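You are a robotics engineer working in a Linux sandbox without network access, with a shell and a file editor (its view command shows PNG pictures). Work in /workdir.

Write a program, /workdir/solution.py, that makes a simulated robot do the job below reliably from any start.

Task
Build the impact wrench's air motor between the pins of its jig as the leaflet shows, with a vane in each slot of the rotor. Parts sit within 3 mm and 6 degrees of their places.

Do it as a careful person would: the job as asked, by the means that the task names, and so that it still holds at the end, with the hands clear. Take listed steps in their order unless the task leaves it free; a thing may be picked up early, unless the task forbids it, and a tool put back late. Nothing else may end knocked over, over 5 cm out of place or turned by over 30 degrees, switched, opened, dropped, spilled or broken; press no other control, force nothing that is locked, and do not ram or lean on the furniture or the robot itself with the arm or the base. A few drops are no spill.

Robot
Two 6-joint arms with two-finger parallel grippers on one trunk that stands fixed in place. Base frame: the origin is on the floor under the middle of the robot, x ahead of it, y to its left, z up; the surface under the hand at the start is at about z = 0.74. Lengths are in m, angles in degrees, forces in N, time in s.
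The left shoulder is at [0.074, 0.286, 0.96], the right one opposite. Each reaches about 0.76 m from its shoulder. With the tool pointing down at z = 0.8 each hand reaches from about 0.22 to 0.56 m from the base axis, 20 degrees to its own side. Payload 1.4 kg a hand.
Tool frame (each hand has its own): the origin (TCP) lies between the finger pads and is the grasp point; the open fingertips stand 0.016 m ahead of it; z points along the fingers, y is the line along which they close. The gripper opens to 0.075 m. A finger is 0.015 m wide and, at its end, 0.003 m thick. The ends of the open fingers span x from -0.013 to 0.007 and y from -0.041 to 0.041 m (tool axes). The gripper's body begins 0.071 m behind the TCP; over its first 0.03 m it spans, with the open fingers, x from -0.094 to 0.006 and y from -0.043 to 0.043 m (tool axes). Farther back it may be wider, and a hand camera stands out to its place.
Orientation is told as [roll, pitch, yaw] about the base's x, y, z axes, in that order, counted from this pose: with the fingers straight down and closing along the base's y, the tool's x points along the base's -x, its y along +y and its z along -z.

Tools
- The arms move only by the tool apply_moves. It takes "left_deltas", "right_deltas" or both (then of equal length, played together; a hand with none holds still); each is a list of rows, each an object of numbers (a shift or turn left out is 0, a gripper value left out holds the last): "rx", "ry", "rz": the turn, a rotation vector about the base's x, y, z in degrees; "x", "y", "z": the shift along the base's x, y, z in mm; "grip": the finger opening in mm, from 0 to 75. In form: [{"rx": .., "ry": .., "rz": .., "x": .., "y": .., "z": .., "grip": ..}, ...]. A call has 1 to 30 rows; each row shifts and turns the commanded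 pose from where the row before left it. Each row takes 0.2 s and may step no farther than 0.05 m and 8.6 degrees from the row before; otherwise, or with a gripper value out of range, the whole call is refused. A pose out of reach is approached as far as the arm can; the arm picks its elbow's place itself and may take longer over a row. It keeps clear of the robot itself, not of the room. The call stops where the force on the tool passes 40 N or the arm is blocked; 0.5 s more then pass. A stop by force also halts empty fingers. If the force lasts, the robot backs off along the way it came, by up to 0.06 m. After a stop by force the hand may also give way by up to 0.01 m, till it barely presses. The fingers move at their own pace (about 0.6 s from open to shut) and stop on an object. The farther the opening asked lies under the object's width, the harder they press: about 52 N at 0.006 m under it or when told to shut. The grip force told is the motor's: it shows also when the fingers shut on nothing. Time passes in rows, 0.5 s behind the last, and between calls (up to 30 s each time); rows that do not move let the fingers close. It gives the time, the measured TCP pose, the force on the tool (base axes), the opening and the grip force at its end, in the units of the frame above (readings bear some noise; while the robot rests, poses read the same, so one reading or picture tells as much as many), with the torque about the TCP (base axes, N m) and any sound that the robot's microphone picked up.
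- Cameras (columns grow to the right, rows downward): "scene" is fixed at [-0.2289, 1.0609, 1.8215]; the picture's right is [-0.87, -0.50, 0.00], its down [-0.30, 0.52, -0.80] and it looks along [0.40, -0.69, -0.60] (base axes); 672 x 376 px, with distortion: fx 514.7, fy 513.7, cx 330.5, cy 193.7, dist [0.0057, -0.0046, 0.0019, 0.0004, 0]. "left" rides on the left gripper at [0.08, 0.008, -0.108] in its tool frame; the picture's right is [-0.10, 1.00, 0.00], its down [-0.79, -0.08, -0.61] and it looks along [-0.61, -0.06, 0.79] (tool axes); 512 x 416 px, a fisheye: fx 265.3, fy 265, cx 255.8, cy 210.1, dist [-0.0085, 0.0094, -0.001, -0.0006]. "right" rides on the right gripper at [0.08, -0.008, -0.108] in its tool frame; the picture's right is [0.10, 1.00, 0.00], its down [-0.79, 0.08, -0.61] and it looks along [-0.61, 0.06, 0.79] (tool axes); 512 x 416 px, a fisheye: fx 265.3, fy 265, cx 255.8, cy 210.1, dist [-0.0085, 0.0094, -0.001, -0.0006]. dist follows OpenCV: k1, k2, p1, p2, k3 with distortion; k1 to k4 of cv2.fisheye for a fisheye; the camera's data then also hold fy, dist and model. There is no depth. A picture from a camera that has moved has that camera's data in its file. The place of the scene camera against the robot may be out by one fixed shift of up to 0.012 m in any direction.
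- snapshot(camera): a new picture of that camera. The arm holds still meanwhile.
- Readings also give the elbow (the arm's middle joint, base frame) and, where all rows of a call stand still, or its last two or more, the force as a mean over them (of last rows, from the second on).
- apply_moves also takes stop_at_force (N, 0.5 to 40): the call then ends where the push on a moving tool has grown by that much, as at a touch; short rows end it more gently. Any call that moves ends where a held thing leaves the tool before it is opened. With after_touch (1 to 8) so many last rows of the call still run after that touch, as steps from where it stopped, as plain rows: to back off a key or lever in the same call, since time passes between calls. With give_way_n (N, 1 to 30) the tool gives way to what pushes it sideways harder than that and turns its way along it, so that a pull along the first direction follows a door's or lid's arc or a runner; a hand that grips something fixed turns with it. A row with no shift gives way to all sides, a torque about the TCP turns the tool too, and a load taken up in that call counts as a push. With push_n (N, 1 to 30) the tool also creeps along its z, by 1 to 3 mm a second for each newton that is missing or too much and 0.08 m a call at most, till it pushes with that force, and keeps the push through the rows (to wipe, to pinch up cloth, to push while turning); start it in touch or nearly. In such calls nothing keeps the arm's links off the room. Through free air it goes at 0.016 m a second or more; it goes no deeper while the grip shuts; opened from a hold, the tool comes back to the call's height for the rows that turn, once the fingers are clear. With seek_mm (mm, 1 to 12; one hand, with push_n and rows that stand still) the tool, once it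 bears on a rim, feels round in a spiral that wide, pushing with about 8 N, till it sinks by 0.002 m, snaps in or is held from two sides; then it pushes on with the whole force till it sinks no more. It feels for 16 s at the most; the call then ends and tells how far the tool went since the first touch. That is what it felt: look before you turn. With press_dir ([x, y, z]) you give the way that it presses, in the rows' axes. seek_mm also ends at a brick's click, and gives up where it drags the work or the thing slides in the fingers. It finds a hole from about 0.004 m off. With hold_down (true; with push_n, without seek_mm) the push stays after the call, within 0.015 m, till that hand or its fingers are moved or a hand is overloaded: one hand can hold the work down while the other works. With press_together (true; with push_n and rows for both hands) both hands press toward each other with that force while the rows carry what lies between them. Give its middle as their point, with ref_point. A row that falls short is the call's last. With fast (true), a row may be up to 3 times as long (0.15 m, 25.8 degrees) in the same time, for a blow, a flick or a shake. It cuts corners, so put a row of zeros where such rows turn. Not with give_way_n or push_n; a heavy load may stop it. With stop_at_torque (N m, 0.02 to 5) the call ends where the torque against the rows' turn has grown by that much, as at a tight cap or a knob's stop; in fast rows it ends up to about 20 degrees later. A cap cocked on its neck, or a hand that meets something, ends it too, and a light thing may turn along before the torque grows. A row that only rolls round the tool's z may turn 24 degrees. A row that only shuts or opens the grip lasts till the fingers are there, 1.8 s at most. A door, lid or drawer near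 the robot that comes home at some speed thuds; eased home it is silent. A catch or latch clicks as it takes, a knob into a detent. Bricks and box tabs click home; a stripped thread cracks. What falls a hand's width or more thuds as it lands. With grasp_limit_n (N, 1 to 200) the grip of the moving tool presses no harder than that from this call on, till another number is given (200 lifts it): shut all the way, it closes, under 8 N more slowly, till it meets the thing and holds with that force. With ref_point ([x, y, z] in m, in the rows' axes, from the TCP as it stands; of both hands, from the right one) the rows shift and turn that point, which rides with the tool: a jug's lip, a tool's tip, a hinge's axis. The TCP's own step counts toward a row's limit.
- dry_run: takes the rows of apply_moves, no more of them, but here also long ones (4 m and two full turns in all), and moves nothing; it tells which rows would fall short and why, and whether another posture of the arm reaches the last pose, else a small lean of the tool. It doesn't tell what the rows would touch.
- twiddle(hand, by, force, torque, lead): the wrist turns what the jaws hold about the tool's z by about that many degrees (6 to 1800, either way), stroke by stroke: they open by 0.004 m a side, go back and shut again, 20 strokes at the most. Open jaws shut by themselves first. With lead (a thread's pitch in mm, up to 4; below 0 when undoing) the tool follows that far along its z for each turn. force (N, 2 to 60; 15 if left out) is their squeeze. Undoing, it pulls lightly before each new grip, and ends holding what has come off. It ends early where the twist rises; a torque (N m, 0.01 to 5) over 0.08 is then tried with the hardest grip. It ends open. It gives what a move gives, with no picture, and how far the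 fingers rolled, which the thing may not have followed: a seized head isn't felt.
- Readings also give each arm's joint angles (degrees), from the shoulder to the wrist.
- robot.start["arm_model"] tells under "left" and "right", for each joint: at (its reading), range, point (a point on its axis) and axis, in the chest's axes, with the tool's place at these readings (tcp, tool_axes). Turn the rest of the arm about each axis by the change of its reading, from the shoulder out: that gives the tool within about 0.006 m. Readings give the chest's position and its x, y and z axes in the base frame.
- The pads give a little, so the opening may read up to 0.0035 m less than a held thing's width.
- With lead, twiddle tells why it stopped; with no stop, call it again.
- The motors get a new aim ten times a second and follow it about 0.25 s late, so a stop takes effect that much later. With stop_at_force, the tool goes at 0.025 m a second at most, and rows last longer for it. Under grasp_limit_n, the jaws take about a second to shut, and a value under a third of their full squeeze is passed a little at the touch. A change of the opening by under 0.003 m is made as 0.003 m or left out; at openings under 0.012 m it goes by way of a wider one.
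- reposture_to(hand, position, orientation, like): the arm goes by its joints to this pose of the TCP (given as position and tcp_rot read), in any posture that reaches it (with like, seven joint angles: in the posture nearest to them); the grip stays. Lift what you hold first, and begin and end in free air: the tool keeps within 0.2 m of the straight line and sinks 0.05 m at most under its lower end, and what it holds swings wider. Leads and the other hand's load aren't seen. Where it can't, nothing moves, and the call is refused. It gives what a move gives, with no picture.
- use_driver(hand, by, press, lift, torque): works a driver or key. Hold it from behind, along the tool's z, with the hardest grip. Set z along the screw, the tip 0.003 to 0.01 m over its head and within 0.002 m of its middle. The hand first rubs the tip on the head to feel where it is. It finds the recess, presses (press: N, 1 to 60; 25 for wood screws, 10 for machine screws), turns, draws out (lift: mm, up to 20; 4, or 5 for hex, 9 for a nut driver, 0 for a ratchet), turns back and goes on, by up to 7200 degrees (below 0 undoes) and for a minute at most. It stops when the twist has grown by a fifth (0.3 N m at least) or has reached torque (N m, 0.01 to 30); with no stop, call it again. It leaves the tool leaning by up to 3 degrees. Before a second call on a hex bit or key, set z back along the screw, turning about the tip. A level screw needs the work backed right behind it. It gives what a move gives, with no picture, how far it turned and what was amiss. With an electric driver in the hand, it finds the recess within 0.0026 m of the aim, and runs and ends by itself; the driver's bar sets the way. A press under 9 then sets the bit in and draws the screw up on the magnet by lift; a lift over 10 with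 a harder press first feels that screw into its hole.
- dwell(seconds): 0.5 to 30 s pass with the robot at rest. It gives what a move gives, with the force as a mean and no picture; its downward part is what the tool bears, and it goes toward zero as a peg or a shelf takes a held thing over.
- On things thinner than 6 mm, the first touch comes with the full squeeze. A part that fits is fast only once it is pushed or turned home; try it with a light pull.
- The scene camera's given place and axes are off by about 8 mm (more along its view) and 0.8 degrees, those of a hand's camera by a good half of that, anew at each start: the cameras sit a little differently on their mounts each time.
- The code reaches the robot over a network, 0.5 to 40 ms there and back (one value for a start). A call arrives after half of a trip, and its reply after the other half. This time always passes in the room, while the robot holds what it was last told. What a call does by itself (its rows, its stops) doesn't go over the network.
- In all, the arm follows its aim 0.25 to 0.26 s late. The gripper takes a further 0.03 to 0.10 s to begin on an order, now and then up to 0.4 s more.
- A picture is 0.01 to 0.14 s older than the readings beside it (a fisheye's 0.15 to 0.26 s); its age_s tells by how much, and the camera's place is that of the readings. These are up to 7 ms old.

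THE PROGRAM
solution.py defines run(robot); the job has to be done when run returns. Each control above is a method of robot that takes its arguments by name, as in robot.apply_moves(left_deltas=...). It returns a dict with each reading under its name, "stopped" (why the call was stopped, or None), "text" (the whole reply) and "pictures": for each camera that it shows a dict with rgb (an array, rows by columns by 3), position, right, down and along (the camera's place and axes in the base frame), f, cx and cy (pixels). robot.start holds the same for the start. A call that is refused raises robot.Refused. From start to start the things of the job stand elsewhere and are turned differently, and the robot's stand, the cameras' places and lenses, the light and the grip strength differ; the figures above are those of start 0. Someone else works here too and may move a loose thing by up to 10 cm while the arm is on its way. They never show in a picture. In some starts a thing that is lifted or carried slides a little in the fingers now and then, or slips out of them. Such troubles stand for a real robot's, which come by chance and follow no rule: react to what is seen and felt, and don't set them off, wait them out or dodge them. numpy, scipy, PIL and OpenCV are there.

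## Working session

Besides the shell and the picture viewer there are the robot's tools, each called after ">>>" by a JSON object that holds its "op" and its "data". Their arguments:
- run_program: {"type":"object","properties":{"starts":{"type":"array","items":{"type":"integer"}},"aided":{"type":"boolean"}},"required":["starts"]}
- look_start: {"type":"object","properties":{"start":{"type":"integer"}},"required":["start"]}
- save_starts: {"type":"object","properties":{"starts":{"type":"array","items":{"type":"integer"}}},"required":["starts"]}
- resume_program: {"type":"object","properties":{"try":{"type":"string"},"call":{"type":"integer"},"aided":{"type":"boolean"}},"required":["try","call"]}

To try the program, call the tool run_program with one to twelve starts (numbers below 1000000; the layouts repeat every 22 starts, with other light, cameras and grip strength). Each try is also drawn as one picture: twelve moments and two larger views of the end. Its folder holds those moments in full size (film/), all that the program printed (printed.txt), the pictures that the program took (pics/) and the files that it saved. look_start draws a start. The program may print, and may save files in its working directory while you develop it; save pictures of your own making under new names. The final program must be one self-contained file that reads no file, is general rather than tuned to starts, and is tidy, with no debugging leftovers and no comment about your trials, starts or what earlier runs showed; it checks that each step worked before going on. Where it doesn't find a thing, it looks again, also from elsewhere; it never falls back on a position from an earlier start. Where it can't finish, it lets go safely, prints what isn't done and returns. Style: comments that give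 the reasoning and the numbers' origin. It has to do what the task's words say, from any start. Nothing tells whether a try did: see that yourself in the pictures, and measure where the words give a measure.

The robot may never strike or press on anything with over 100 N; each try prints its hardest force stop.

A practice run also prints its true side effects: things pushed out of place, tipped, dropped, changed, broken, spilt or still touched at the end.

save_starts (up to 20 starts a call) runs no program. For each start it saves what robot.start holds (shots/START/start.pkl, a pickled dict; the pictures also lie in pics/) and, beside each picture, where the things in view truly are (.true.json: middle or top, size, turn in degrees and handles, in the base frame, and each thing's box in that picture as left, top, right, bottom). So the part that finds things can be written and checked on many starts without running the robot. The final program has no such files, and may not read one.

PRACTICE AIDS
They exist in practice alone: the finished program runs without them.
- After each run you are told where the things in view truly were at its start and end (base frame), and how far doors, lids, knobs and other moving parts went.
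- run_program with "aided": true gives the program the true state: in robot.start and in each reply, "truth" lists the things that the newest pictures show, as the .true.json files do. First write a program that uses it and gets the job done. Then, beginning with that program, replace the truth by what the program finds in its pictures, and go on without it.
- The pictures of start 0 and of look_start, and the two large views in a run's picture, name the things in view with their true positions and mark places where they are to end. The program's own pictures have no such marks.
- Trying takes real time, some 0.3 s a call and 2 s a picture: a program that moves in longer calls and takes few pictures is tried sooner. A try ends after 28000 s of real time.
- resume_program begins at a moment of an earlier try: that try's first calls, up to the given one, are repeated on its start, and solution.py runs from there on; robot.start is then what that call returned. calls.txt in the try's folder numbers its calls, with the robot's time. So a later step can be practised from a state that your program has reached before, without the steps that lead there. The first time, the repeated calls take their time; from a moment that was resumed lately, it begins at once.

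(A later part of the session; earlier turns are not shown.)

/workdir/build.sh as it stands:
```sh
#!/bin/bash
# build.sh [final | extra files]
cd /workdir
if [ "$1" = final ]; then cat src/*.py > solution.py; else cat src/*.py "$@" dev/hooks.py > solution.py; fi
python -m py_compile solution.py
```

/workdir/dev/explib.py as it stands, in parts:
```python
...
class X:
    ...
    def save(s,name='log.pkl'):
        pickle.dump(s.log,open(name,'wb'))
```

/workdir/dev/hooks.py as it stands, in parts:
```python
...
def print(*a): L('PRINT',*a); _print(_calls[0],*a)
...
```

>>> {"op": "run_program", "data": {"starts": [470,471,472,473,474,475,476,479,482,497]}}

```text
start 470: the program ran to its end; ended at 712 s after 537 calls; force stops 0; side effects: none; picture: runs/060_start470/film.png
truly, at the start (base frame, m): black end plate middle [0.489, 0.314, 0.746], turned 33.0 degrees; motor cylinder middle [0.365, 0.066, 0.76], turned 154.0 degrees; slotted rotor middle [0.457, -0.091, 0.783], turned -90.0 degrees; bronze end plate middle [0.485, 0.202, 0.746], turned -103.0 degrees; fibre vane middle [0.345, -0.057, 0.764], turned -90.0 degrees; fibre vane middle [0.39, -0.056, 0.764], turned -90.0 degrees; fibre vane middle [0.346, -0.092, 0.764], turned -90.0 degrees; fibre vane middle [0.391, -0.091, 0.764], turned -90.0 degrees; fibre vane middle [0.346, -0.127, 0.764], turned -90.0 degrees; fibre vane middle [0.391, -0.126, 0.764], turned -90.0 degrees; vane rack middle [0.409, -0.091, 0.749], turned -90.0 degrees; chisel grease pot middle [0.346, -0.287, 0.76], turned -90.0 degrees; spare motor brush middle [0.421, -0.327, 0.754], turned -90.0 degrees; care kit tray middle [0.181, -0.382, 0.752], turned -90.0 degrees; red pot lid middle [0.348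, -0.378, 0.745], turned 90.0 degrees; steel planet gear middle [0.366, 0.404, 0.746], turned -90.0 degrees
truly, at the end (base frame, m): black end plate middle [0.501, 0.055, 0.762], turned -90.0 degrees; motor cylinder middle [0.501, 0.055, 0.788], turned -90.0 degrees; slotted rotor middle [0.501, 0.055, 0.793], turned 91.0 degrees; bronze end plate middle [0.501, 0.055, 0.814], turned -90.0 degrees; small oil bottle middle [0.346, -0.457, 0.783], turned -90.0 degrees; red pot lid middle [0.348, -0.378, 0.745], turned 90.0 degrees; care kit tray middle [0.181, -0.382, 0.752], turned -90.0 degrees; chisel grease pot middle [0.346, -0.287, 0.76], turned -90.0 degrees; spare motor brush middle [0.421, -0.387, 0.754], turned -90.0 degrees; spare motor brush middle [0.421, -0.327, 0.754], turned -90.0 degrees; motor pinion middle [0.546, 0.398, 0.772], turned -90.0 degrees; black planet carrier middle [0.546, 0.462, 0.773], turned -90.0 degrees; shaft rack middle [0.546, 0.47, 0.753], turned -90.0 degrees; output carrier middle [0.546, 0.538, 0.774], turned -90.0 degrees; vane rack middle [0.409, -0.09, 0.749], turned -89.0 degrees
537 the air motor is built

start 471: the program ran to its end; ended at 672 s after 481 calls; force stops 0; side effects: none; picture: runs/060_start471/film.png
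truly, at the start (base frame, m): black end plate middle [0.387, 0.239, 0.746], turned -80.0 degrees; motor cylinder middle [0.516, 0.159, 0.76], turned 85.0 degrees; slotted rotor middle [0.565, -0.124, 0.776], turned 24.0 degrees; bronze end plate middle [0.35, -0.019, 0.746], turned -115.0 degrees; fibre vane middle [0.363, -0.13, 0.764], turned -92.0 degrees; fibre vane middle [0.408, -0.131, 0.764], turned -92.0 degrees; fibre vane middle [0.362, -0.165, 0.764], turned -92.0 degrees; fibre vane middle [0.407, -0.166, 0.764], turned -92.0 degrees; fibre vane middle [0.361, -0.2, 0.764], turned -92.0 degrees; fibre vane middle [0.406, -0.201, 0.764], turned -92.0 degrees; chisel grease pot middle [0.346, -0.337, 0.76], turned -90.0 degrees; vane rack middle [0.425, -0.167, 0.749], turned -92.0 degrees; spare motor brush middle [0.421, -0.377, 0.754], turned -90.0 degrees; red pot lid middle [0.348, -0.428, 0.745], turned 90.0 degrees; care kit tray middle [0.181, -0.432, 0.752], turned -90.0 degrees; spare motor brush middle [0.421, -0.437, 0.754], turned -90.0 degrees
truly, at the end (base frame, m): black end plate middle [0.501, 0.005, 0.762], turned -90.0 degrees; motor cylinder middle [0.501, 0.005, 0.788], turned -90.0 degrees; slotted rotor middle [0.501, 0.005, 0.793], turned 92.0 degrees; bronze end plate middle [0.501, 0.005, 0.814], turned -90.0 degrees; care kit tray middle [0.181, -0.432, 0.752], turned -90.0 degrees; chisel grease pot middle [0.346, -0.337, 0.76], turned -90.0 degrees; small oil bottle middle [0.346, -0.507, 0.783], turned -90.0 degrees; red pot lid middle [0.348, -0.428, 0.745], turned 90.0 degrees; steel planet gear middle [0.366, 0.354, 0.746], turned -90.0 degrees; spare motor brush middle [0.421, -0.377, 0.754], turned -90.0 degrees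; spare motor brush middle [0.421, -0.437, 0.754], turned -90.0 degrees; small ball bearing middle [0.421, 0.405, 0.744], turned -90.0 degrees; bronze planet gear middle [0.421, 0.453, 0.745], turned -90.0 degrees; knurled nut middle [0.476, 0.44, 0.749], turned 90.0 degrees; knurled nut middle [0.476, 0.5, 0.749], turned 90.0 degrees; black planet carrier middle [0.546, 0.412, 0.773], turned -90.0 degrees
481 the air motor is built

start 472: the program ran to its end; ended at 730 s after 536 calls; force stops 0; side effects: none; picture: runs/060_start472/film.png
truly, at the start (base frame, m): black end plate middle [0.452, 0.106, 0.746], turned -25.0 degrees; motor cylinder middle [0.428, 0.212, 0.76], turned 117.0 degrees; slotted rotor middle [0.524, -0.209, 0.783], turned -99.0 degrees; bronze end plate middle [0.541, 0.159, 0.746], turned -121.0 degrees; fibre vane middle [0.42, -0.157, 0.764], turned -99.0 degrees; fibre vane middle [0.465, -0.164, 0.764], turned -99.0 degrees; fibre vane middle [0.415, -0.191, 0.764], turned -99.0 degrees; fibre vane middle [0.459, -0.199, 0.764], turned -99.0 degrees; fibre vane middle [0.409, -0.226, 0.764], turned -99.0 degrees; fibre vane middle [0.453, -0.233, 0.764], turned -99.0 degrees; chisel grease pot middle [0.346, -0.387, 0.76], turned -90.0 degrees; vane rack middle [0.477, -0.202, 0.749], turned -99.0 degrees; spare motor brush middle [0.421, -0.427, 0.754], turned -90.0 degrees; red pot lid middle [0.348, -0.477, 0.745], turned 90.0 degrees; care kit tray middle [0.181, -0.482, 0.752], turned -90.0 degrees; spare motor brush middle [0.421, -0.487, 0.754], turned -90.0 degrees
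truly, at the end (base frame, m): black end plate middle [0.501, -0.045, 0.762], turned -90.0 degrees; motor cylinder middle [0.501, -0.045, 0.788], turned -90.0 degrees; slotted rotor middle [0.501, -0.045, 0.793], turned 89.0 degrees; bronze end plate middle [0.501, -0.045, 0.814], turned -90.0 degrees; chisel grease pot middle [0.346, -0.387, 0.76], turned -90.0 degrees; care kit tray middle [0.181, -0.482, 0.752], turned -90.0 degrees; red pot lid middle [0.348, -0.477, 0.745], turned 90.0 degrees; small oil bottle middle [0.346, -0.557, 0.783], turned -90.0 degrees; spare motor brush middle [0.421, -0.427, 0.754], turned -90.0 degrees; spare motor brush middle [0.421, -0.487, 0.754], turned -90.0 degrees; black planet carrier middle [0.546, 0.362, 0.773], turned -90.0 degrees; shaft rack middle [0.546, 0.37, 0.753], turned -90.0 degrees; motor pinion middle [0.546, 0.298, 0.772], turned -90.0 degrees; vane rack middle [0.474, -0.201, 0.749], turned -100.0 degrees
536 the air motor is built

start 473: the program ran to its end; ended at 637 s after 456 calls; force stops 0; side effects: none; picture: runs/060_start473/film.png
truly, at the start (base frame, m): black end plate middle [0.453, 0.152, 0.746], turned 142.0 degrees; motor cylinder middle [0.369, 0.046, 0.76], turned -17.0 degrees; slotted rotor middle [0.519, -0.123, 0.783], turned -90.0 degrees; bronze end plate middle [0.54, 0.167, 0.746], turned -84.0 degrees; fibre vane middle [0.408, -0.089, 0.764], turned -90.0 degrees; fibre vane middle [0.453, -0.088, 0.764], turned -90.0 degrees; fibre vane middle [0.408, -0.124, 0.764], turned -90.0 degrees; fibre vane middle [0.453, -0.123, 0.764], turned -90.0 degrees; fibre vane middle [0.408, -0.159, 0.764], turned -90.0 degrees; fibre vane middle [0.453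, -0.158, 0.764], turned -90.0 degrees; chisel grease pot middle [0.346, -0.337, 0.76], turned -90.0 degrees; vane rack middle [0.471, -0.123, 0.749], turned -90.0 degrees; spare motor brush middle [0.421, -0.377, 0.754], turned -90.0 degrees; care kit tray middle [0.181, -0.432, 0.752], turned -90.0 degrees; red pot lid middle [0.348, -0.427, 0.745], turned 90.0 degrees; spare motor brush middle [0.421, -0.437, 0.754], turned -90.0 degrees
truly, at the end (base frame, m): black end plate middle [0.501, 0.005, 0.762], turned 90.0 degrees; motor cylinder middle [0.501, 0.005, 0.788], turned -90.0 degrees; slotted rotor middle [0.501, 0.005, 0.793], turned -30.0 degrees; bronze end plate middle [0.501, 0.005, 0.814], turned -90.0 degrees; care kit tray middle [0.181, -0.432, 0.752], turned -90.0 degrees; chisel grease pot middle [0.346, -0.337, 0.76], turned -90.0 degrees; small oil bottle middle [0.346, -0.507, 0.783], turned -90.0 degrees; red pot lid middle [0.348, -0.427, 0.745], turned 90.0 degrees; steel planet gear middle [0.366, 0.406, 0.746], turned -90.0 degrees; steel planet gear middle [0.366, 0.354, 0.746], turned -90.0 degrees; steel planet gear middle [0.366, 0.458, 0.746], turned -90.0 degrees; spare motor brush middle [0.421, -0.377, 0.754], turned -90.0 degrees; spare motor brush middle [0.421, -0.437, 0.754], turned -90.0 degrees; steel planet gear middle [0.366, 0.51, 0.746], turned -90.0 degrees; small ball bearing middle [0.421, 0.405, 0.744], turned -90.0 degrees; bronze planet gear middle [0.421, 0.453, 0.745], turned -90.0 degrees
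456 the air motor is built

start 474: the program ran to its end; ended at 638 s after 441 calls; force stops 0; side effects: none; picture: runs/060_start474/film.png
truly, at the start (base frame, m): black end plate middle [0.405, 0.151, 0.746], turned 41.0 degrees; motor cylinder middle [0.413, 0.292, 0.76], turned -39.0 degrees; slotted rotor middle [0.475, -0.12, 0.783], turned -95.0 degrees; bronze end plate middle [0.518, 0.222, 0.746], turned -81.0 degrees; fibre vane middle [0.367, -0.075, 0.764], turned -95.0 degrees; fibre vane middle [0.412, -0.079, 0.764], turned -95.0 degrees; fibre vane middle [0.364, -0.11, 0.764], turned -95.0 degrees; fibre vane middle [0.409, -0.114, 0.764], turned -95.0 degrees; fibre vane middle [0.361, -0.145, 0.764], turned -95.0 degrees; fibre vane middle [0.406, -0.149, 0.764], turned -95.0 degrees; chisel grease pot middle [0.346, -0.337, 0.76], turned -90.0 degrees; vane rack middle [0.427, -0.116, 0.749], turned -95.0 degrees; spare motor brush middle [0.421, -0.377, 0.754], turned -90.0 degrees; red pot lid middle [0.348, -0.428, 0.745], turned 90.0 degrees; care kit tray middle [0.181, -0.432, 0.752], turned -90.0 degrees; spare motor brush middle [0.421, -0.437, 0.754], turned -90.0 degrees
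truly, at the end (base frame, m): black end plate middle [0.501, 0.005, 0.762], turned 90.0 degrees; motor cylinder middle [0.501, 0.005, 0.788], turned -90.0 degrees; slotted rotor middle [0.501, 0.005, 0.793], turned -89.0 degrees; bronze end plate middle [0.501, 0.005, 0.814], turned -90.0 degrees; chisel grease pot middle [0.346, -0.337, 0.76], turned -90.0 degrees; care kit tray middle [0.181, -0.432, 0.752], turned -90.0 degrees; red pot lid middle [0.348, -0.428, 0.745], turned 90.0 degrees; small oil bottle middle [0.346, -0.507, 0.783], turned -90.0 degrees; steel planet gear middle [0.366, 0.354, 0.746], turned -90.0 degrees; spare motor brush middle [0.421, -0.377, 0.754], turned -90.0 degrees; spare motor brush middle [0.421, -0.437, 0.754], turned -90.0 degrees; small ball bearing middle [0.421, 0.405, 0.744], turned -90.0 degrees; knurled nut middle [0.476, 0.44, 0.749], turned 90.0 degrees; black planet carrier middle [0.546, 0.412, 0.773], turned -90.0 degrees; motor pinion middle [0.546, 0.348, 0.772], turned -90.0 degrees; output carrier middle [0.546, 0.488, 0.774], turned -90.0 degrees
441 the air motor is built

start 475: the program ran to its end; ended at 816 s after 583 calls; force stops 0; side effects: none; picture: runs/060_start475/film.png
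truly, at the start (base frame, m): black end plate middle [0.51, 0.163, 0.746], turned 101.0 degrees; motor cylinder middle [0.52, 0.073, 0.76], turned -102.0 degrees; slotted rotor middle [0.621, -0.203, 0.783], turned -83.0 degrees; bronze end plate middle [0.651, 0.166, 0.746], turned -69.0 degrees; fibre vane middle [0.506, -0.181, 0.764], turned -83.0 degrees; fibre vane middle [0.551, -0.176, 0.764], turned -83.0 degrees; fibre vane middle [0.51, -0.216, 0.764], turned -83.0 degrees; fibre vane middle [0.555, -0.211, 0.764], turned -83.0 degrees; fibre vane middle [0.514, -0.251, 0.764], turned -83.0 degrees; fibre vane middle [0.559, -0.246, 0.764], turned -83.0 degrees; steel planet gear middle [0.466, 0.408, 0.746], turned -90.0 degrees; steel planet gear middle [0.466, 0.46, 0.746], turned -90.0 degrees; steel planet gear middle [0.466, 0.356, 0.746], turned -90.0 degrees; chisel grease pot middle [0.446, -0.387, 0.76], turned -90.0 degrees; care kit tray middle [0.281, -0.482, 0.752], turned -90.0 degrees; steel planet gear middle [0.466, 0.304, 0.746], turned -90.0 degrees
truly, at the end (base frame, m): black end plate middle [0.601, -0.045, 0.762], turned 91.0 degrees; motor cylinder middle [0.601, -0.045, 0.788], turned -89.0 degrees; slotted rotor middle [0.601, -0.045, 0.793], turned 89.0 degrees; bronze end plate middle [0.601, -0.045, 0.814], turned -89.0 degrees; care kit tray middle [0.281, -0.482, 0.752], turned -90.0 degrees; chisel grease pot middle [0.446, -0.387, 0.76], turned -90.0 degrees; red pot lid middle [0.448, -0.477, 0.745], turned 90.0 degrees; small oil bottle middle [0.446, -0.557, 0.783], turned -90.0 degrees; steel planet gear middle [0.466, 0.304, 0.746], turned -90.0 degrees; spare motor brush middle [0.521, -0.427, 0.754],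 turned -90.0 degrees; small ball bearing middle [0.521, 0.355, 0.744], turned -90.0 degrees; spare motor brush middle [0.521, -0.487, 0.754], turned -90.0 degrees; knurled nut middle [0.576, 0.39, 0.749], turned 90.0 degrees; vane rack middle [0.569, -0.21, 0.749], turned -83.0 degrees; output carrier middle [0.646, 0.438, 0.774], turned -90.0 degrees; black planet carrier middle [0.646, 0.362, 0.773], turned -90.0 degrees
247 the fingers missed the rotor; looking again
583 the air motor is built

start 476: the program ran to its end; ended at 972 s after 637 calls; force stops 0; side effects: none; picture: runs/060_start476/film.png
truly, at the start (base frame, m): black end plate middle [0.432, 0.063, 0.746], turned -136.0 degrees; motor cylinder middle [0.44, 0.189, 0.76], turned 153.0 degrees; slotted rotor middle [0.622, -0.148, 0.758], turned 87.0 degrees; bronze end plate middle [0.595, 0.113, 0.746], turned -62.0 degrees; fibre vane middle [0.418, -0.088, 0.764], turned -92.0 degrees; fibre vane middle [0.463, -0.09, 0.764], turned -92.0 degrees; fibre vane middle [0.417, -0.123, 0.764], turned -92.0 degrees; fibre vane middle [0.462, -0.125, 0.764], turned -92.0 degrees; fibre vane middle [0.415, -0.158, 0.764], turned -92.0 degrees; fibre vane middle [0.46, -0.16, 0.764], turned -92.0 degrees; vane rack middle [0.48, -0.125, 0.749], turned -92.0 degrees; chisel grease pot middle [0.396, -0.337, 0.76], turned -90.0 degrees; care kit tray middle [0.231, -0.432, 0.752], turned -90.0 degrees; spare motor brush middle [0.471, -0.377, 0.754], turned -90.0 degrees; red pot lid middle [0.398, -0.427, 0.745], turned 90.0 degrees; spare motor brush middle [0.471, -0.437, 0.754], turned -90.0 degrees
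truly, at the end (base frame, m): black end plate middle [0.551, 0.005, 0.762], turned -90.0 degrees; motor cylinder middle [0.551, 0.005, 0.788], turned -90.0 degrees; slotted rotor middle [0.551, 0.005, 0.793], turned 89.0 degrees; bronze end plate middle [0.551, 0.005, 0.814], turned -90.0 degrees; care kit tray middle [0.231, -0.432, 0.752], turned -90.0 degrees; chisel grease pot middle [0.396, -0.337, 0.76], turned -90.0 degrees; small oil bottle middle [0.396, -0.507, 0.783], turned -90.0 degrees; red pot lid middle [0.398, -0.427, 0.745], turned 90.0 degrees; steel planet gear middle [0.416, 0.406, 0.746], turned -90.0 degrees; steel planet gear middle [0.416, 0.354, 0.746], turned -90.0 degrees; steel planet gear middle [0.416, 0.458, 0.746], turned -90.0 degrees; spare motor brush middle [0.471, -0.377, 0.754], turned -90.0 degrees; spare motor brush middle [0.471, -0.437, 0.754], turned -90.0 degrees; small ball bearing middle [0.471, 0.405, 0.744], turned -90.0 degrees; bronze planet gear middle [0.471, 0.453, 0.745], turned -90.0 degrees; knurled nut middle [0.526, 0.44, 0.749], turned 90.0 degrees
87 the hand doesn't get to the cylinder; looking again
637 the air motor is built

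start 479: the program ran to its end; ended at 743 s after 537 calls; force stops 0; side effects: none; picture: runs/060_start479/film.png
truly, at the start (base frame, m): black end plate middle [0.447, 0.164, 0.746], turned -135.0 degrees; motor cylinder middle [0.458, 0.265, 0.76], turned 7.0 degrees; slotted rotor middle [0.583, -0.098, 0.762], turned -102.0 degrees; bronze end plate middle [0.393, 0.047, 0.746], turned -54.0 degrees; fibre vane middle [0.391, -0.06, 0.764], turned -94.0 degrees; fibre vane middle [0.436, -0.063, 0.764], turned -94.0 degrees; fibre vane middle [0.389, -0.094, 0.764], turned -94.0 degrees; fibre vane middle [0.434, -0.098, 0.764], turned -94.0 degrees; fibre vane middle [0.386, -0.129, 0.764], turned -94.0 degrees; fibre vane middle [0.431, -0.133, 0.764], turned -94.0 degrees; chisel grease pot middle [0.346, -0.287, 0.76], turned -90.0 degrees; vane rack middle [0.452, -0.099, 0.749], turned -94.0 degrees; spare motor brush middle [0.421, -0.327, 0.754], turned -90.0 degrees; care kit tray middle [0.181, -0.382, 0.752], turned -90.0 degrees; red pot lid middle [0.348, -0.377, 0.745], turned 90.0 degrees; spare motor brush middle [0.421, -0.387, 0.754], turned -90.0 degrees
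truly, at the end (base frame, m): black end plate middle [0.501, 0.055, 0.762], turned -90.0 degrees; motor cylinder middle [0.501, 0.055, 0.788], turned -90.0 degrees; slotted rotor middle [0.501, 0.055, 0.793], turned -151.0 degrees; bronze end plate middle [0.501, 0.055, 0.814], turned -90.0 degrees; small oil bottle middle [0.346, -0.457, 0.783], turned -90.0 degrees; red pot lid middle [0.348, -0.377, 0.745], turned 90.0 degrees; care kit tray middle [0.181, -0.382, 0.752], turned -90.0 degrees; chisel grease pot middle [0.346, -0.287, 0.76], turned -90.0 degrees; spare motor brush middle [0.421, -0.387, 0.754], turned -90.0 degrees; spare motor brush middle [0.421, -0.327, 0.754], turned -90.0 degrees; motor pinion middle [0.546, 0.398, 0.772], turned -90.0 degrees; black planet carrier middle [0.546, 0.462, 0.773], turned -90.0 degrees; shaft rack middle [0.546, 0.47, 0.753], turned -90.0 degrees; vane rack middle [0.447, -0.099, 0.749], turned -94.0 degrees
537 the air motor is built

start 482: the program ran to its end; ended at 769 s after 562 calls; force stops 0; side effects: none; picture: runs/060_start482/film.png
truly, at the start (base frame, m): black end plate middle [0.481, 0.154, 0.746], turned -97.0 degrees; motor cylinder middle [0.415, 0.032, 0.76], turned -165.0 degrees; slotted rotor middle [0.59, -0.088, 0.783], turned -81.0 degrees; bronze end plate middle [0.536, 0.315, 0.746], turned 126.0 degrees; fibre vane middle [0.475, -0.071, 0.764], turned -81.0 degrees; fibre vane middle [0.519, -0.064, 0.764], turned -81.0 degrees; fibre vane middle [0.48, -0.106, 0.764], turned -81.0 degrees; fibre vane middle [0.525, -0.099, 0.764], turned -81.0 degrees; fibre vane middle [0.486, -0.14, 0.764], turned -81.0 degrees; fibre vane middle [0.53,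 -0.133, 0.764], turned -81.0 degrees; steel planet gear middle [0.416, 0.456, 0.746], turned -90.0 degrees; small oil bottle middle [0.396, -0.457, 0.783], turned -90.0 degrees; steel planet gear middle [0.416, 0.404, 0.746], turned -90.0 degrees; steel planet gear middle [0.416, 0.508, 0.746], turned -90.0 degrees; care kit tray middle [0.231, -0.382, 0.752], turned -90.0 degrees; steel planet gear middle [0.416, 0.56, 0.746], turned -90.0 degrees
truly, at the end (base frame, m): black end plate middle [0.551, 0.055, 0.762], turned -91.0 degrees; motor cylinder middle [0.551, 0.055, 0.788], turned -91.0 degrees; slotted rotor middle [0.551, 0.055, 0.793], turned 150.0 degrees; bronze end plate middle [0.551, 0.055, 0.814], turned 90.0 degrees; care kit tray middle [0.231, -0.382, 0.752], turned -90.0 degrees; small oil bottle middle [0.396, -0.457, 0.783], turned -90.0 degrees; red pot lid middle [0.398, -0.378, 0.745], turned 90.0 degrees; steel planet gear middle [0.416, 0.404, 0.746], turned -90.0 degrees; chisel grease pot middle [0.396, -0.287, 0.76], turned -90.0 degrees; steel planet gear middle [0.416, 0.456, 0.746], turned -90.0 degrees; steel planet gear middle [0.416, 0.508, 0.746], turned -90.0 degrees; spare motor brush middle [0.471, -0.387, 0.754], turned -90.0 degrees; spare motor brush middle [0.471, -0.327, 0.754], turned -90.0 degrees; small ball bearing middle [0.471, 0.455, 0.744], turned -90.0 degrees; steel planet gear middle [0.416, 0.56, 0.746], turned -90.0 degrees; bronze planet gear middle [0.471, 0.503, 0.745], turned -90.0 degrees
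562 the air motor is built

start 497: the program ran to its end; ended at 828 s after 593 calls; force stops 0; side effects: none; picture: runs/060_start497/film.png
truly, at the start (base frame, m): black end plate middle [0.51, 0.163, 0.746], turned 101.0 degrees; motor cylinder middle [0.52, 0.072, 0.76], turned -102.0 degrees; slotted rotor middle [0.62, -0.204, 0.783], turned -83.0 degrees; bronze end plate middle [0.651, 0.165, 0.746], turned -69.0 degrees; fibre vane middle [0.506, -0.182, 0.764], turned -83.0 degrees; fibre vane middle [0.551, -0.176, 0.764], turned -83.0 degrees; fibre vane middle [0.51, -0.216, 0.764], turned -83.0 degrees; fibre vane middle [0.555, -0.211, 0.764], turned -83.0 degrees; fibre vane middle [0.514, -0.251, 0.764], turned -83.0 degrees; fibre vane middle [0.559, -0.246, 0.764], turned -83.0 degrees; chisel grease pot middle [0.446, -0.387, 0.76], turned -90.0 degrees; care kit tray middle [0.281, -0.482, 0.752], turned -90.0 degrees; vane rack middle [0.573, -0.209, 0.749], turned -83.0 degrees; spare motor brush middle [0.521, -0.427, 0.754], turned -90.0 degrees; red pot lid middle [0.448, -0.478, 0.745], turned 90.0 degrees; spare motor brush middle [0.521, -0.487, 0.754], turned -90.0 degrees
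truly, at the end (base frame, m): black end plate middle [0.601, -0.045, 0.762], turned 90.0 degrees; motor cylinder middle [0.601, -0.045, 0.788], turned -90.0 degrees; slotted rotor middle [0.601, -0.045, 0.793], turned -151.0 degrees; bronze end plate middle [0.601, -0.045, 0.814], turned -90.0 degrees; care kit tray middle [0.281, -0.482, 0.752], turned -90.0 degrees; chisel grease pot middle [0.446, -0.387, 0.76], turned -90.0 degrees; red pot lid middle [0.448, -0.478, 0.745], turned 90.0 degrees; small oil bottle middle [0.446, -0.557, 0.783], turned -90.0 degrees; steel planet gear middle [0.466, 0.304, 0.746], turned -90.0 degrees; spare motor brush middle [0.521, -0.427, 0.754], turned -90.0 degrees; small ball bearing middle [0.521, 0.355, 0.744], turned -90.0 degrees; spare motor brush middle [0.521, -0.487, 0.754], turned -90.0 degrees; knurled nut middle [0.576, 0.39, 0.749], turned 90.0 degrees; vane rack middle [0.57, -0.21, 0.749], turned -83.0 degrees; black planet carrier middle [0.646, 0.362, 0.773], turned -90.0 degrees
593 the air motor is built
```

```bash
cd /workdir; python dev/stat.py 060; grep -n -B28 "TROUBLE" runs/060_start475/log.txt | cut -c1-200; grep -n -B16 "TROUBLE" runs/060_start476/log.txt | cut -c1-200
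```

```text
470 L8 lag 4 cpu 109 high@[88] lowsee 
    347:vane gripscore 0.35/58 | 468:vane gripscore 0.36/59 | 537:the air motor is built
471 L9 lag 4 cpu 90 high@[98] lowsee 
    481:the air motor is built
472 L10 lag 4 cpu 110 high@[] lowsee 
    536:the air motor is built
473 L11 lag 5 cpu 89 high@[412] lowsee 148:0.49 175:0.47 181:0.47
    456:the air motor is built
474 L12 lag 5 cpu 92 high@[] lowsee 
    252:vane gripscore 0.32/52 | 441:the air motor is built
475 L13 lag 6 cpu 86 high@[54, 57, 61, 73, 76] lowsee 132:0.48 235:0.43 403:0.49
    247:the fingers missed the rotor | 583:the air motor is built
476 L14 lag 5 cpu 139 high@[164, 248, 252, 523, 526] lowsee 348:0.48
    87:the hand doesn't get to the cylinder | 637:the air motor is built
479 L17 lag 6 cpu 115 high@[99, 102, 105, 109, 241] lowsee 
    109:(in) he cylinder doesn't go down to its seat | 112:cylinder slid [4 0 5 1 1 0] | 537:the air motor is built
482 L20 lag 5 cpu 91 high@[136] lowsee 
    562:the air motor is built
497 L13 lag 5 cpu 86 high@[60, 63, 67, 79] lowsee 
    593:the air motor is built
227-[224] look right A tool [-19.3 -12.2  86.5] corr [-1.2  1.3  0.2  0.1 -0.2  0.2] lag [-1.3  0.  -0.6] open 1.9 held [-10.   -6.6  42.3] y-150.4 t0.4
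228-[224]   see_seated rotor True 0.87/50 [ 0.3 -0.6 28. ] y29.9 t0.0 moved [0.4 0.4 0.  0.  0.  0.1]
229-[224]   miss [ 1.5  0.  -0.7 -0.3 -0.2 -0.3]
230-[224] << lower -0.7
231-[224] >> let_go
232-[228] look right A tool [-17.8 -11.9 111.3] corr [-0.5 -0.  -0.2  0.1 -0.1  0.1] lag [-0.4  1.7 -3.4] open 12.9 
233-[228]   see_seated rotor True 0.80/142 [ 0.3 -1.  28.1] y30.0 t0.0 moved [ 0.  -0.3  0.1  0.  -0.   0.1]
234-[228]   slot -150 1.8
235-[228] STEP ['vane'] 6 
236-[228] plan vane none 0.1s
237-[228] plan vane none 0.1s
238-[228] plan vane none 0.1s
239-[228] plan vane none 0.1s
240-[228] plan vane none 0.1s
241-[228] plan vane right merit 56 pick yaw 95 lean 35 set yaw 30 lean 35 goal [-10.   -6.9  43.1] y-150.0 t0.0 0.2s
242-[228] plan rotor right merit 82 pick yaw 60 lean 45 set yaw -0 lean 45 goal [ 0.3 -1.  28.1] y-30.0 t0.0 0.1s
243-[228] >> close_on
244-[232] look right A tool [ -4.9  -7.3 115.8] corr [-0.2  0.6  0.1 -0.   0.1  0.1] lag [-0.9 -0.3 -2.2] open 33.8 
245-[232]   see_seated rotor True 0.75/137 [ 0.3 -0.3 28. ] y29.4 t0.0 moved [ 0.   0.7 -0.1 -0.   0.  -0.6]
246-[235] look right A tool [ -2.6  -8.7 100.5] corr [ 0.9 -2.   0.7  0.1 -0.1 -0. ] lag [-1.   0.6 -0. ] open 33.8 
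247-[235]   see_seated rotor True 0.43/103 [ 0.3 -0.2 28. ] y29.9 t0.0 moved [0.  0.  0.  0.  0.  0.5]
248-[238] look right A tool [-3.3 -2.7 88.4] corr [ 0.3  1.4  0.6 -0.3  0.2 -0. ] lag [-0.1  1.5  0.7] open 33.8 
249-[238]   see_seated rotor True 0.66/78 [ 0.3 -0.1 28.3] y29.8 t0.0 moved [ 0.   0.2  0.3  0.   0.  -0.1]
250-[241] look right A tool [-4.1 -8.3 86.5] corr [-0.3  0.5  0.4 -0.1  0.   0.2] lag [-0.1  0.9 -0.7] open 33.8 
251-[241]   see_seated rotor True 0.59/83 [ 0.3 -0.3 28.2] y30.9 t0.0 moved [-0.  -0.3 -0.1 -0.  -0.   1.2]
252-[242]   shut at 11.8
253-[244]   shut at 11.8
254-[246]   shut at 11.8
255:[247] << TROUBLE close_on the fingers missed the rotor
43-[68]   see_seated black end plate True 0.62/163 [-0.4  0.1 16.1] y89.0 t0.0 moved [-0.4  0.1  0.1  0.   0.  -1. ]
44-[68] STEP ['cylinder'] 9 
45-[68] plan cylinder left merit 21 pick yaw -87 lean 50 set yaw 30 lean 50 goal [ 0.  0. 28.] y-90.0 t0.0 0.2s
46-[68] >> close_on
47-[72] look left A tool [-117.1  196.5   73.4] corr [-2.7  3.   3.5  0.6  0.3  0.4] lag [-0.4 -0.1  1. ] open 75.0 
48-[72]   see cylinder True 0.66/270 [-114.9  189.     2.9] y152.8 t1.4 moved [-2.2  4.   2.8  1.1  0.4 -0.7]
49-[75] look left - tool [-116.8  197.5   47.1] corr [-3.3  3.8  3.2  0.8  0.4  0.4] lag [-1.2  0.1  1.1] open 75.0 
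50-[75]   see cylinder True 0.61/262 [-115.7  190.1    3.3] y151.6 t1.4 moved [-0.7  1.1  0.4  0.   0.  -1.1]
51-[78] look left - tool [-114.1  197.8   38.8] corr [-3.4  3.9  3.2  0.8  0.4  0.4] lag [0.7 0.1 2.4] open 75.0 
52-[78]   see cylinder True 0.68/259 [-116.1  188.6    3.2] y150.2 t1.4 moved [-0.4 -1.6 -0.1 -0.1  0.2 -1.4]
53-[81] look left - tool [-117.9  195.5   35.1] corr [-3.4  3.9  3.2  0.8  0.4  0.4] lag [-1.1 -0.5  0.1] open 75.0 
54-[81]   see cylinder True 0.72/224 [-116.2  189.1    3.2] y150.1 t2.1 moved [-0.1  0.5 -0.   0.7  0.2 -0.1]
55-[84] look left - tool [-114.6  196.7   37.5] corr [-3.4  3.9  3.2  0.8  0.4  0.4] lag [ 0.3 -0.1  0.1] open 75.0 
56-[84]   see cylinder True 0.62/254 [-116.1  189.2    6.7] y148.6 t2.2 moved [ 0.1  0.1  3.6  0.1 -0.5 -1.5]
57-[87] look left - tool [-116.5  196.1   42.3] corr [-3.4  3.8  3.2  0.8  0.4  0.4] lag [-0.1 -0.2  1.3] open 75.0 
58-[87]   see cylinder True 0.60/261 [-116.2  189.2    3. ] y147.7 t1.4 moved [-0.1  0.1 -3.7 -0.8  0.3 -0.9]
59:[87] << TROUBLE close_on the hand doesn't get to the cylinder
```

```bash
cd /workdir && sed -n 236,250p runs/060_start475/calls.txt | cut -c1-200; grep -h "shut at" runs/060_start4*/log.txt | awk '{print $4}' | sort -n | uniq -c | tr '\n' ';'; cat > solution.py <<'E'
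import numpy as np
from PIL import Image
def run(robot):
    print(robot.start["text"][:900])
    r=robot.dwell(seconds=1); print(r["text"][:900])
    p=robot.snapshot(camera="right")["pictures"]["right"]; Image.fromarray(np.uint8(p["rgb"])).save("a0.png")
    for k in range(4):
        r=robot.apply_moves(right_deltas=[{"z":1.5},{},{},{}]); print(k, r["right_position"], r["right_grip_width"], r["right_gripper_force"])
    p=robot.snapshot(camera="right")["pictures"]["right"]; Image.fromarray(np.uint8(p["rgb"])).save("a1.png")
E
```

```text
236 330.2 s apply_moves
237 331.2 s dwell
238 331.2 s snapshot
239 333.6 s apply_moves
240 334.6 s dwell
241 334.6 s snapshot
242 335.8 s apply_moves
243 336.9 s apply_moves
244 337.8 s apply_moves
245 338.8 s apply_moves
246 339.7 s apply_moves
247 340.6 s apply_moves
248 341.6 s dwell
249 341.6 s snapshot
250 345.5 s apply_moves
      1 1.6;     25 1.8;     15 1.9;      8 2.0;      9 2.1;      2 2.2;     13 9.0;      9 9.1;      2 9.2;      1 9.3;      6 9.4;      5 9.5;      3 11.8;      1 35.4;      1 35.5;      1 52.9;      3 53.1;      6 53.2;      9 53.3;      7 53.4;      5 53.6;
```

>>> {"op": "resume_program", "data": {"try": "060_start475", "call": 242}}

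```text
start 475: the program ran to its end; ended at 343 s after 7 calls; force stops 0; side effects: vm rotor is still touched; picture: runs/061_start475/film.png
truly, at the start (base frame, m): black end plate middle [0.51, 0.163, 0.746], turned 101.0 degrees; motor cylinder middle [0.52, 0.073, 0.76], turned -102.0 degrees; slotted rotor middle [0.621, -0.203, 0.783], turned -83.0 degrees; bronze end plate middle [0.651, 0.166, 0.746], turned -69.0 degrees; fibre vane middle [0.506, -0.181, 0.764], turned -83.0 degrees; fibre vane middle [0.551, -0.176, 0.764], turned -83.0 degrees; fibre vane middle [0.51, -0.216, 0.764], turned -83.0 degrees; fibre vane middle [0.555, -0.211, 0.764], turned -83.0 degrees; fibre vane middle [0.514, -0.251, 0.764], turned -83.0 degrees; fibre vane middle [0.559, -0.246, 0.764], turned -83.0 degrees; steel planet gear middle [0.466, 0.408, 0.746], turned -90.0 degrees; steel planet gear middle [0.466, 0.46, 0.746], turned -90.0 degrees; steel planet gear middle [0.466, 0.356, 0.746], turned -90.0 degrees; chisel grease pot middle [0.446, -0.387, 0.76], turned -90.0 degrees; care kit tray middle [0.281, -0.482, 0.752], turned -90.0 degrees; steel planet gear middle [0.466, 0.304, 0.746], turned -90.0 degrees
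truly, at the end (base frame, m): black end plate middle [0.601, -0.045, 0.762], turned 91.0 degrees; motor cylinder middle [0.601, -0.045, 0.788], turned -89.0 degrees; slotted rotor middle [0.601, -0.046, 0.794], turned -30.0 degrees; bronze end plate middle [0.651, 0.166, 0.746], turned -69.0 degrees; fibre vane middle [0.502, -0.182, 0.764], turned -83.0 degrees; fibre vane middle [0.547, -0.177, 0.764], turned -83.0 degrees; fibre vane middle [0.506, -0.217, 0.764], turned -83.0 degrees; fibre vane middle [0.551, -0.211, 0.764], turned -83.0 degrees; fibre vane middle [0.59, -0.052, 0.788], turned -150.0 degrees; fibre vane middle [0.556, -0.246, 0.764], turned -83.0 degrees; vane rack middle [0.569, -0.209, 0.749], turned -83.0 degrees; air motor leaflet middle [0.798, -0.045, 0.873], turned -90.0 degrees; steel planet gear middle [0.466, 0.408, 0.746], turned -90.0 degrees; steel planet gear middle [0.466, 0.356, 0.746], turned -90.0 degrees; steel planet gear middle [0.466, 0.46, 0.746], turned -90.0 degrees; steel planet gear middle [0.466, 0.304, 0.746], turned -90.0 degrees
time_s: 335.8
left_position: [0.2588, 0.4005, 0.9897]
left_tcp_rot: [0.1, 0.0, 19.9]
left_contact_force: [0.5, 0.7, 0.6]
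left_mean force: [-0.34, 0.41, -0.33]
left_wrist_torque: [0.04, 0.03, -0.02]
left_grip_width: 0.0631
left_gripper_force: 0.1
left_joint angles: [-25.6, -1.1, 0.0, 103.5, 77.6, 90.1, -5.7]
left_elbow: [0.0729, 0.3058, 1.224]
right_position: [0.5997, -0.0514, 0.8209]
right_tcp_rot: [3.2, -43.9, 56.0]
right_contact_force: [2.9, 1.0, 0.4]
right_mean force: [3.25, 0.95, 0.42]
right_wrist_torque: [-0.06, -0.02, 0.0]
right_grip_width: 0.0118
right_gripper_force: 54.2
right_joint angles: [19.2, 58.1, 0.0, 61.4, 24.6, 62.7, -29.1]
right_elbow: [0.2911, -0.2199, 1.1001]
right joints allow a turn about the tool's z of: [150.0, -90.0]
chest position: [0.0, -0.0001, 0.9601]
chest axes: [[1.0, 0.0, 0.0], [0.0, 1.0, 0.0], [0.0, 0.0, 1.0]]
time_s: 337.3
left_position: [0.2588, 0.4005, 0.9897]
left_tcp_rot: [0.1, 0.0, 19.9]
left_contact_force: [0.4, 0.1, -0.2]
left_mean force: [0.03, 0.12, -0.02]
left_wrist_torque: [0.03, -0.01, 0.03]
left_grip_width: 0.0631
left_gripper_force: 0.0
left_joint angles: [-25.6, -1.1, 0.0, 103.5, 77.6, 90.1, -5.7]
left_elbow: [0.0729, 0.3058, 1.224]
right_position: [0.5997, -0.0513, 0.8209]
right_tcp_rot: [3.2, -43.9, 56.0]
right_contact_force: [2.9, 0.5, 0.7]
right_mean force: [3.18, 0.94, 0.79]
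right_wrist_torque: [-0.03, 0.06, 0.02]
right_grip_width: 0.0118
right_gripper_force: 53.5
right_joint angles: [19.2, 58.1, 0.0, 61.4, 24.6, 62.7, -29.1]
right_elbow: [0.2911, -0.2199, 1.1001]
chest position: [0.0, -0.0001, 0.9601]
chest axes: [[1.0, 0.0, 0.0], [0.0, 1.0, 0.0], [0.0, 0.0, 1.0]]
0 [0.5999, -0.0518, 0.8211] 0.0118 53.7
1 [0.5996, -0.0519, 0.8216] 0.0118 54.2
2 [0.5992, -0.052, 0.8219] 0.0118 54.1
3 [0.599, -0.0522, 0.8232] 0.0118 53.9
```

```bash
cd /workdir && ./build.sh; ls runs/061_start475 runs/061_start475/film; python - <<'E'
from PIL import Image
a=Image.open('runs/061_start475/a0.png').crop((150,130,370,330)).resize((880,800),Image.LANCZOS)
b=Image.open('runs/061_start475/a1.png').crop((150,130,370,330)).resize((880,800),Image.LANCZOS)
c=Image.new('RGB',(1760,800)); c.paste(a,(0,0)); c.paste(b,(880,0)); c.save('tmp/a.png')
E
```

```text
runs/061_start475:
a0.png
a1.png
calls.txt
film
film.png
pics
printed.txt
solution.py

runs/061_start475/film:
00_0s.png
01_22s.png
02_56s.png
03_73s.png
04_94s.png
05_116s.png
06_154s.png
07_184s.png
08_219s.png
09_259s.png
10_307s.png
11_343s.png
```

View /workdir/tmp/a.png

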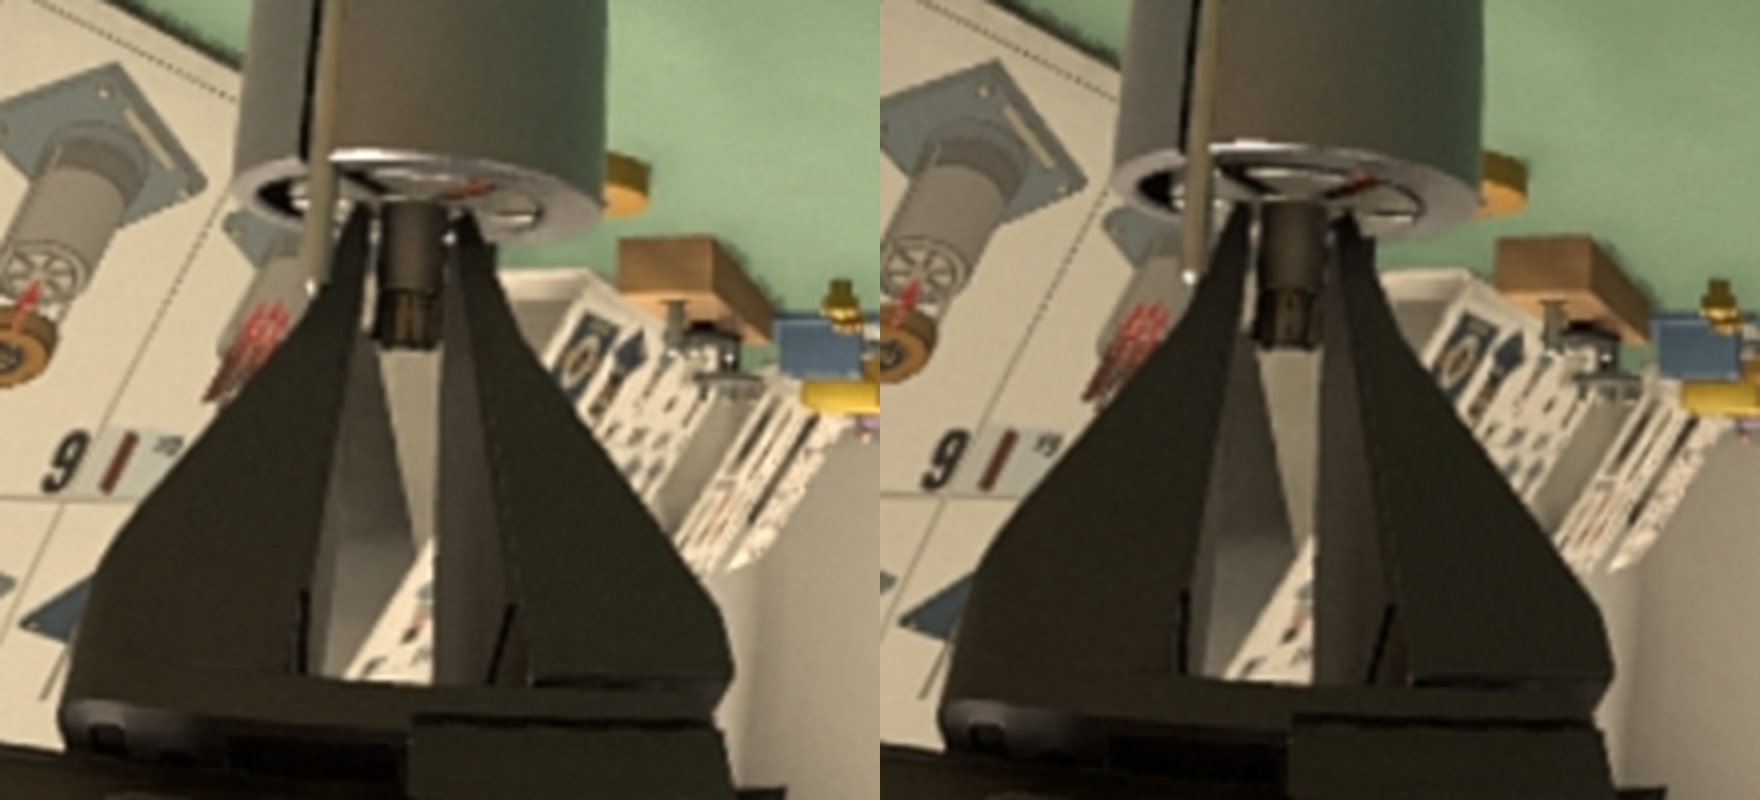

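```bash
cd /workdir && cat > solution.py <<'E'
import numpy as np
def run(robot):
    for k in range(6):
        r=robot.apply_moves(right_deltas=[{"grip":20}])
        r=robot.apply_moves(right_deltas=[{"z":1.0},{},{},{}])
        r=robot.apply_moves(right_deltas=[{"grip":0}])
        print(k, r["right_position"], r["right_grip_width"], r["right_gripper_force"])
E
```

```text
(no output)
```

>>> {"op": "resume_program", "data": {"try": "060_start475", "call": 242}}

```text
start 475: the program ran to its end; ended at 356 s after 18 calls; force stops 0; side effects: vm rotor is still touched; picture: runs/062_start475/film.png
truly, at the start (base frame, m): black end plate middle [0.51, 0.163, 0.746], turned 101.0 degrees; motor cylinder middle [0.52, 0.073, 0.76], turned -102.0 degrees; slotted rotor middle [0.621, -0.203, 0.783], turned -83.0 degrees; bronze end plate middle [0.651, 0.166, 0.746], turned -69.0 degrees; fibre vane middle [0.506, -0.181, 0.764], turned -83.0 degrees; fibre vane middle [0.551, -0.176, 0.764], turned -83.0 degrees; fibre vane middle [0.51, -0.216, 0.764], turned -83.0 degrees; fibre vane middle [0.555, -0.211, 0.764], turned -83.0 degrees; fibre vane middle [0.514, -0.251, 0.764], turned -83.0 degrees; fibre vane middle [0.559, -0.246, 0.764], turned -83.0 degrees; steel planet gear middle [0.466, 0.408, 0.746], turned -90.0 degrees; steel planet gear middle [0.466, 0.46, 0.746], turned -90.0 degrees; steel planet gear middle [0.466, 0.356, 0.746], turned -90.0 degrees; chisel grease pot middle [0.446, -0.387, 0.76], turned -90.0 degrees; care kit tray middle [0.281, -0.482, 0.752], turned -90.0 degrees; steel planet gear middle [0.466, 0.304, 0.746], turned -90.0 degrees
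truly, at the end (base frame, m): black end plate middle [0.601, -0.045, 0.762], turned 91.0 degrees; motor cylinder middle [0.601, -0.045, 0.788], turned -89.0 degrees; slotted rotor middle [0.602, -0.045, 0.793], turned -30.0 degrees; bronze end plate middle [0.651, 0.166, 0.746], turned -69.0 degrees; fibre vane middle [0.502, -0.182, 0.764], turned -83.0 degrees; fibre vane middle [0.547, -0.177, 0.764], turned -83.0 degrees; fibre vane middle [0.506, -0.217, 0.764], turned -83.0 degrees; fibre vane middle [0.551, -0.211, 0.764], turned -83.0 degrees; fibre vane middle [0.556, -0.246, 0.764], turned -83.0 degrees; vane rack middle [0.569, -0.209, 0.749], turned -83.0 degrees; air motor leaflet middle [0.798, -0.045, 0.873], turned -90.0 degrees; steel planet gear middle [0.466, 0.408, 0.746], turned -90.0 degrees; steel planet gear middle [0.466, 0.356, 0.746], turned -90.0 degrees; steel planet gear middle [0.466, 0.46, 0.746], turned -90.0 degrees; steel planet gear middle [0.466, 0.304, 0.746], turned -90.0 degrees; motor pinion middle [0.646, 0.298, 0.772], turned -90.0 degrees
0 [0.5997, -0.0516, 0.8213] 0.0118 54.6
1 [0.5997, -0.0515, 0.8228] 0.0091 54.0
2 [0.5999, -0.0514, 0.8229] 0.0091 54.5
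3 [0.5996, -0.0516, 0.8241] 0.0091 54.0
4 [0.5998, -0.0516, 0.8249] 0.0091 54.4
5 [0.6001, -0.0515, 0.8267] 0.0091 53.9
```

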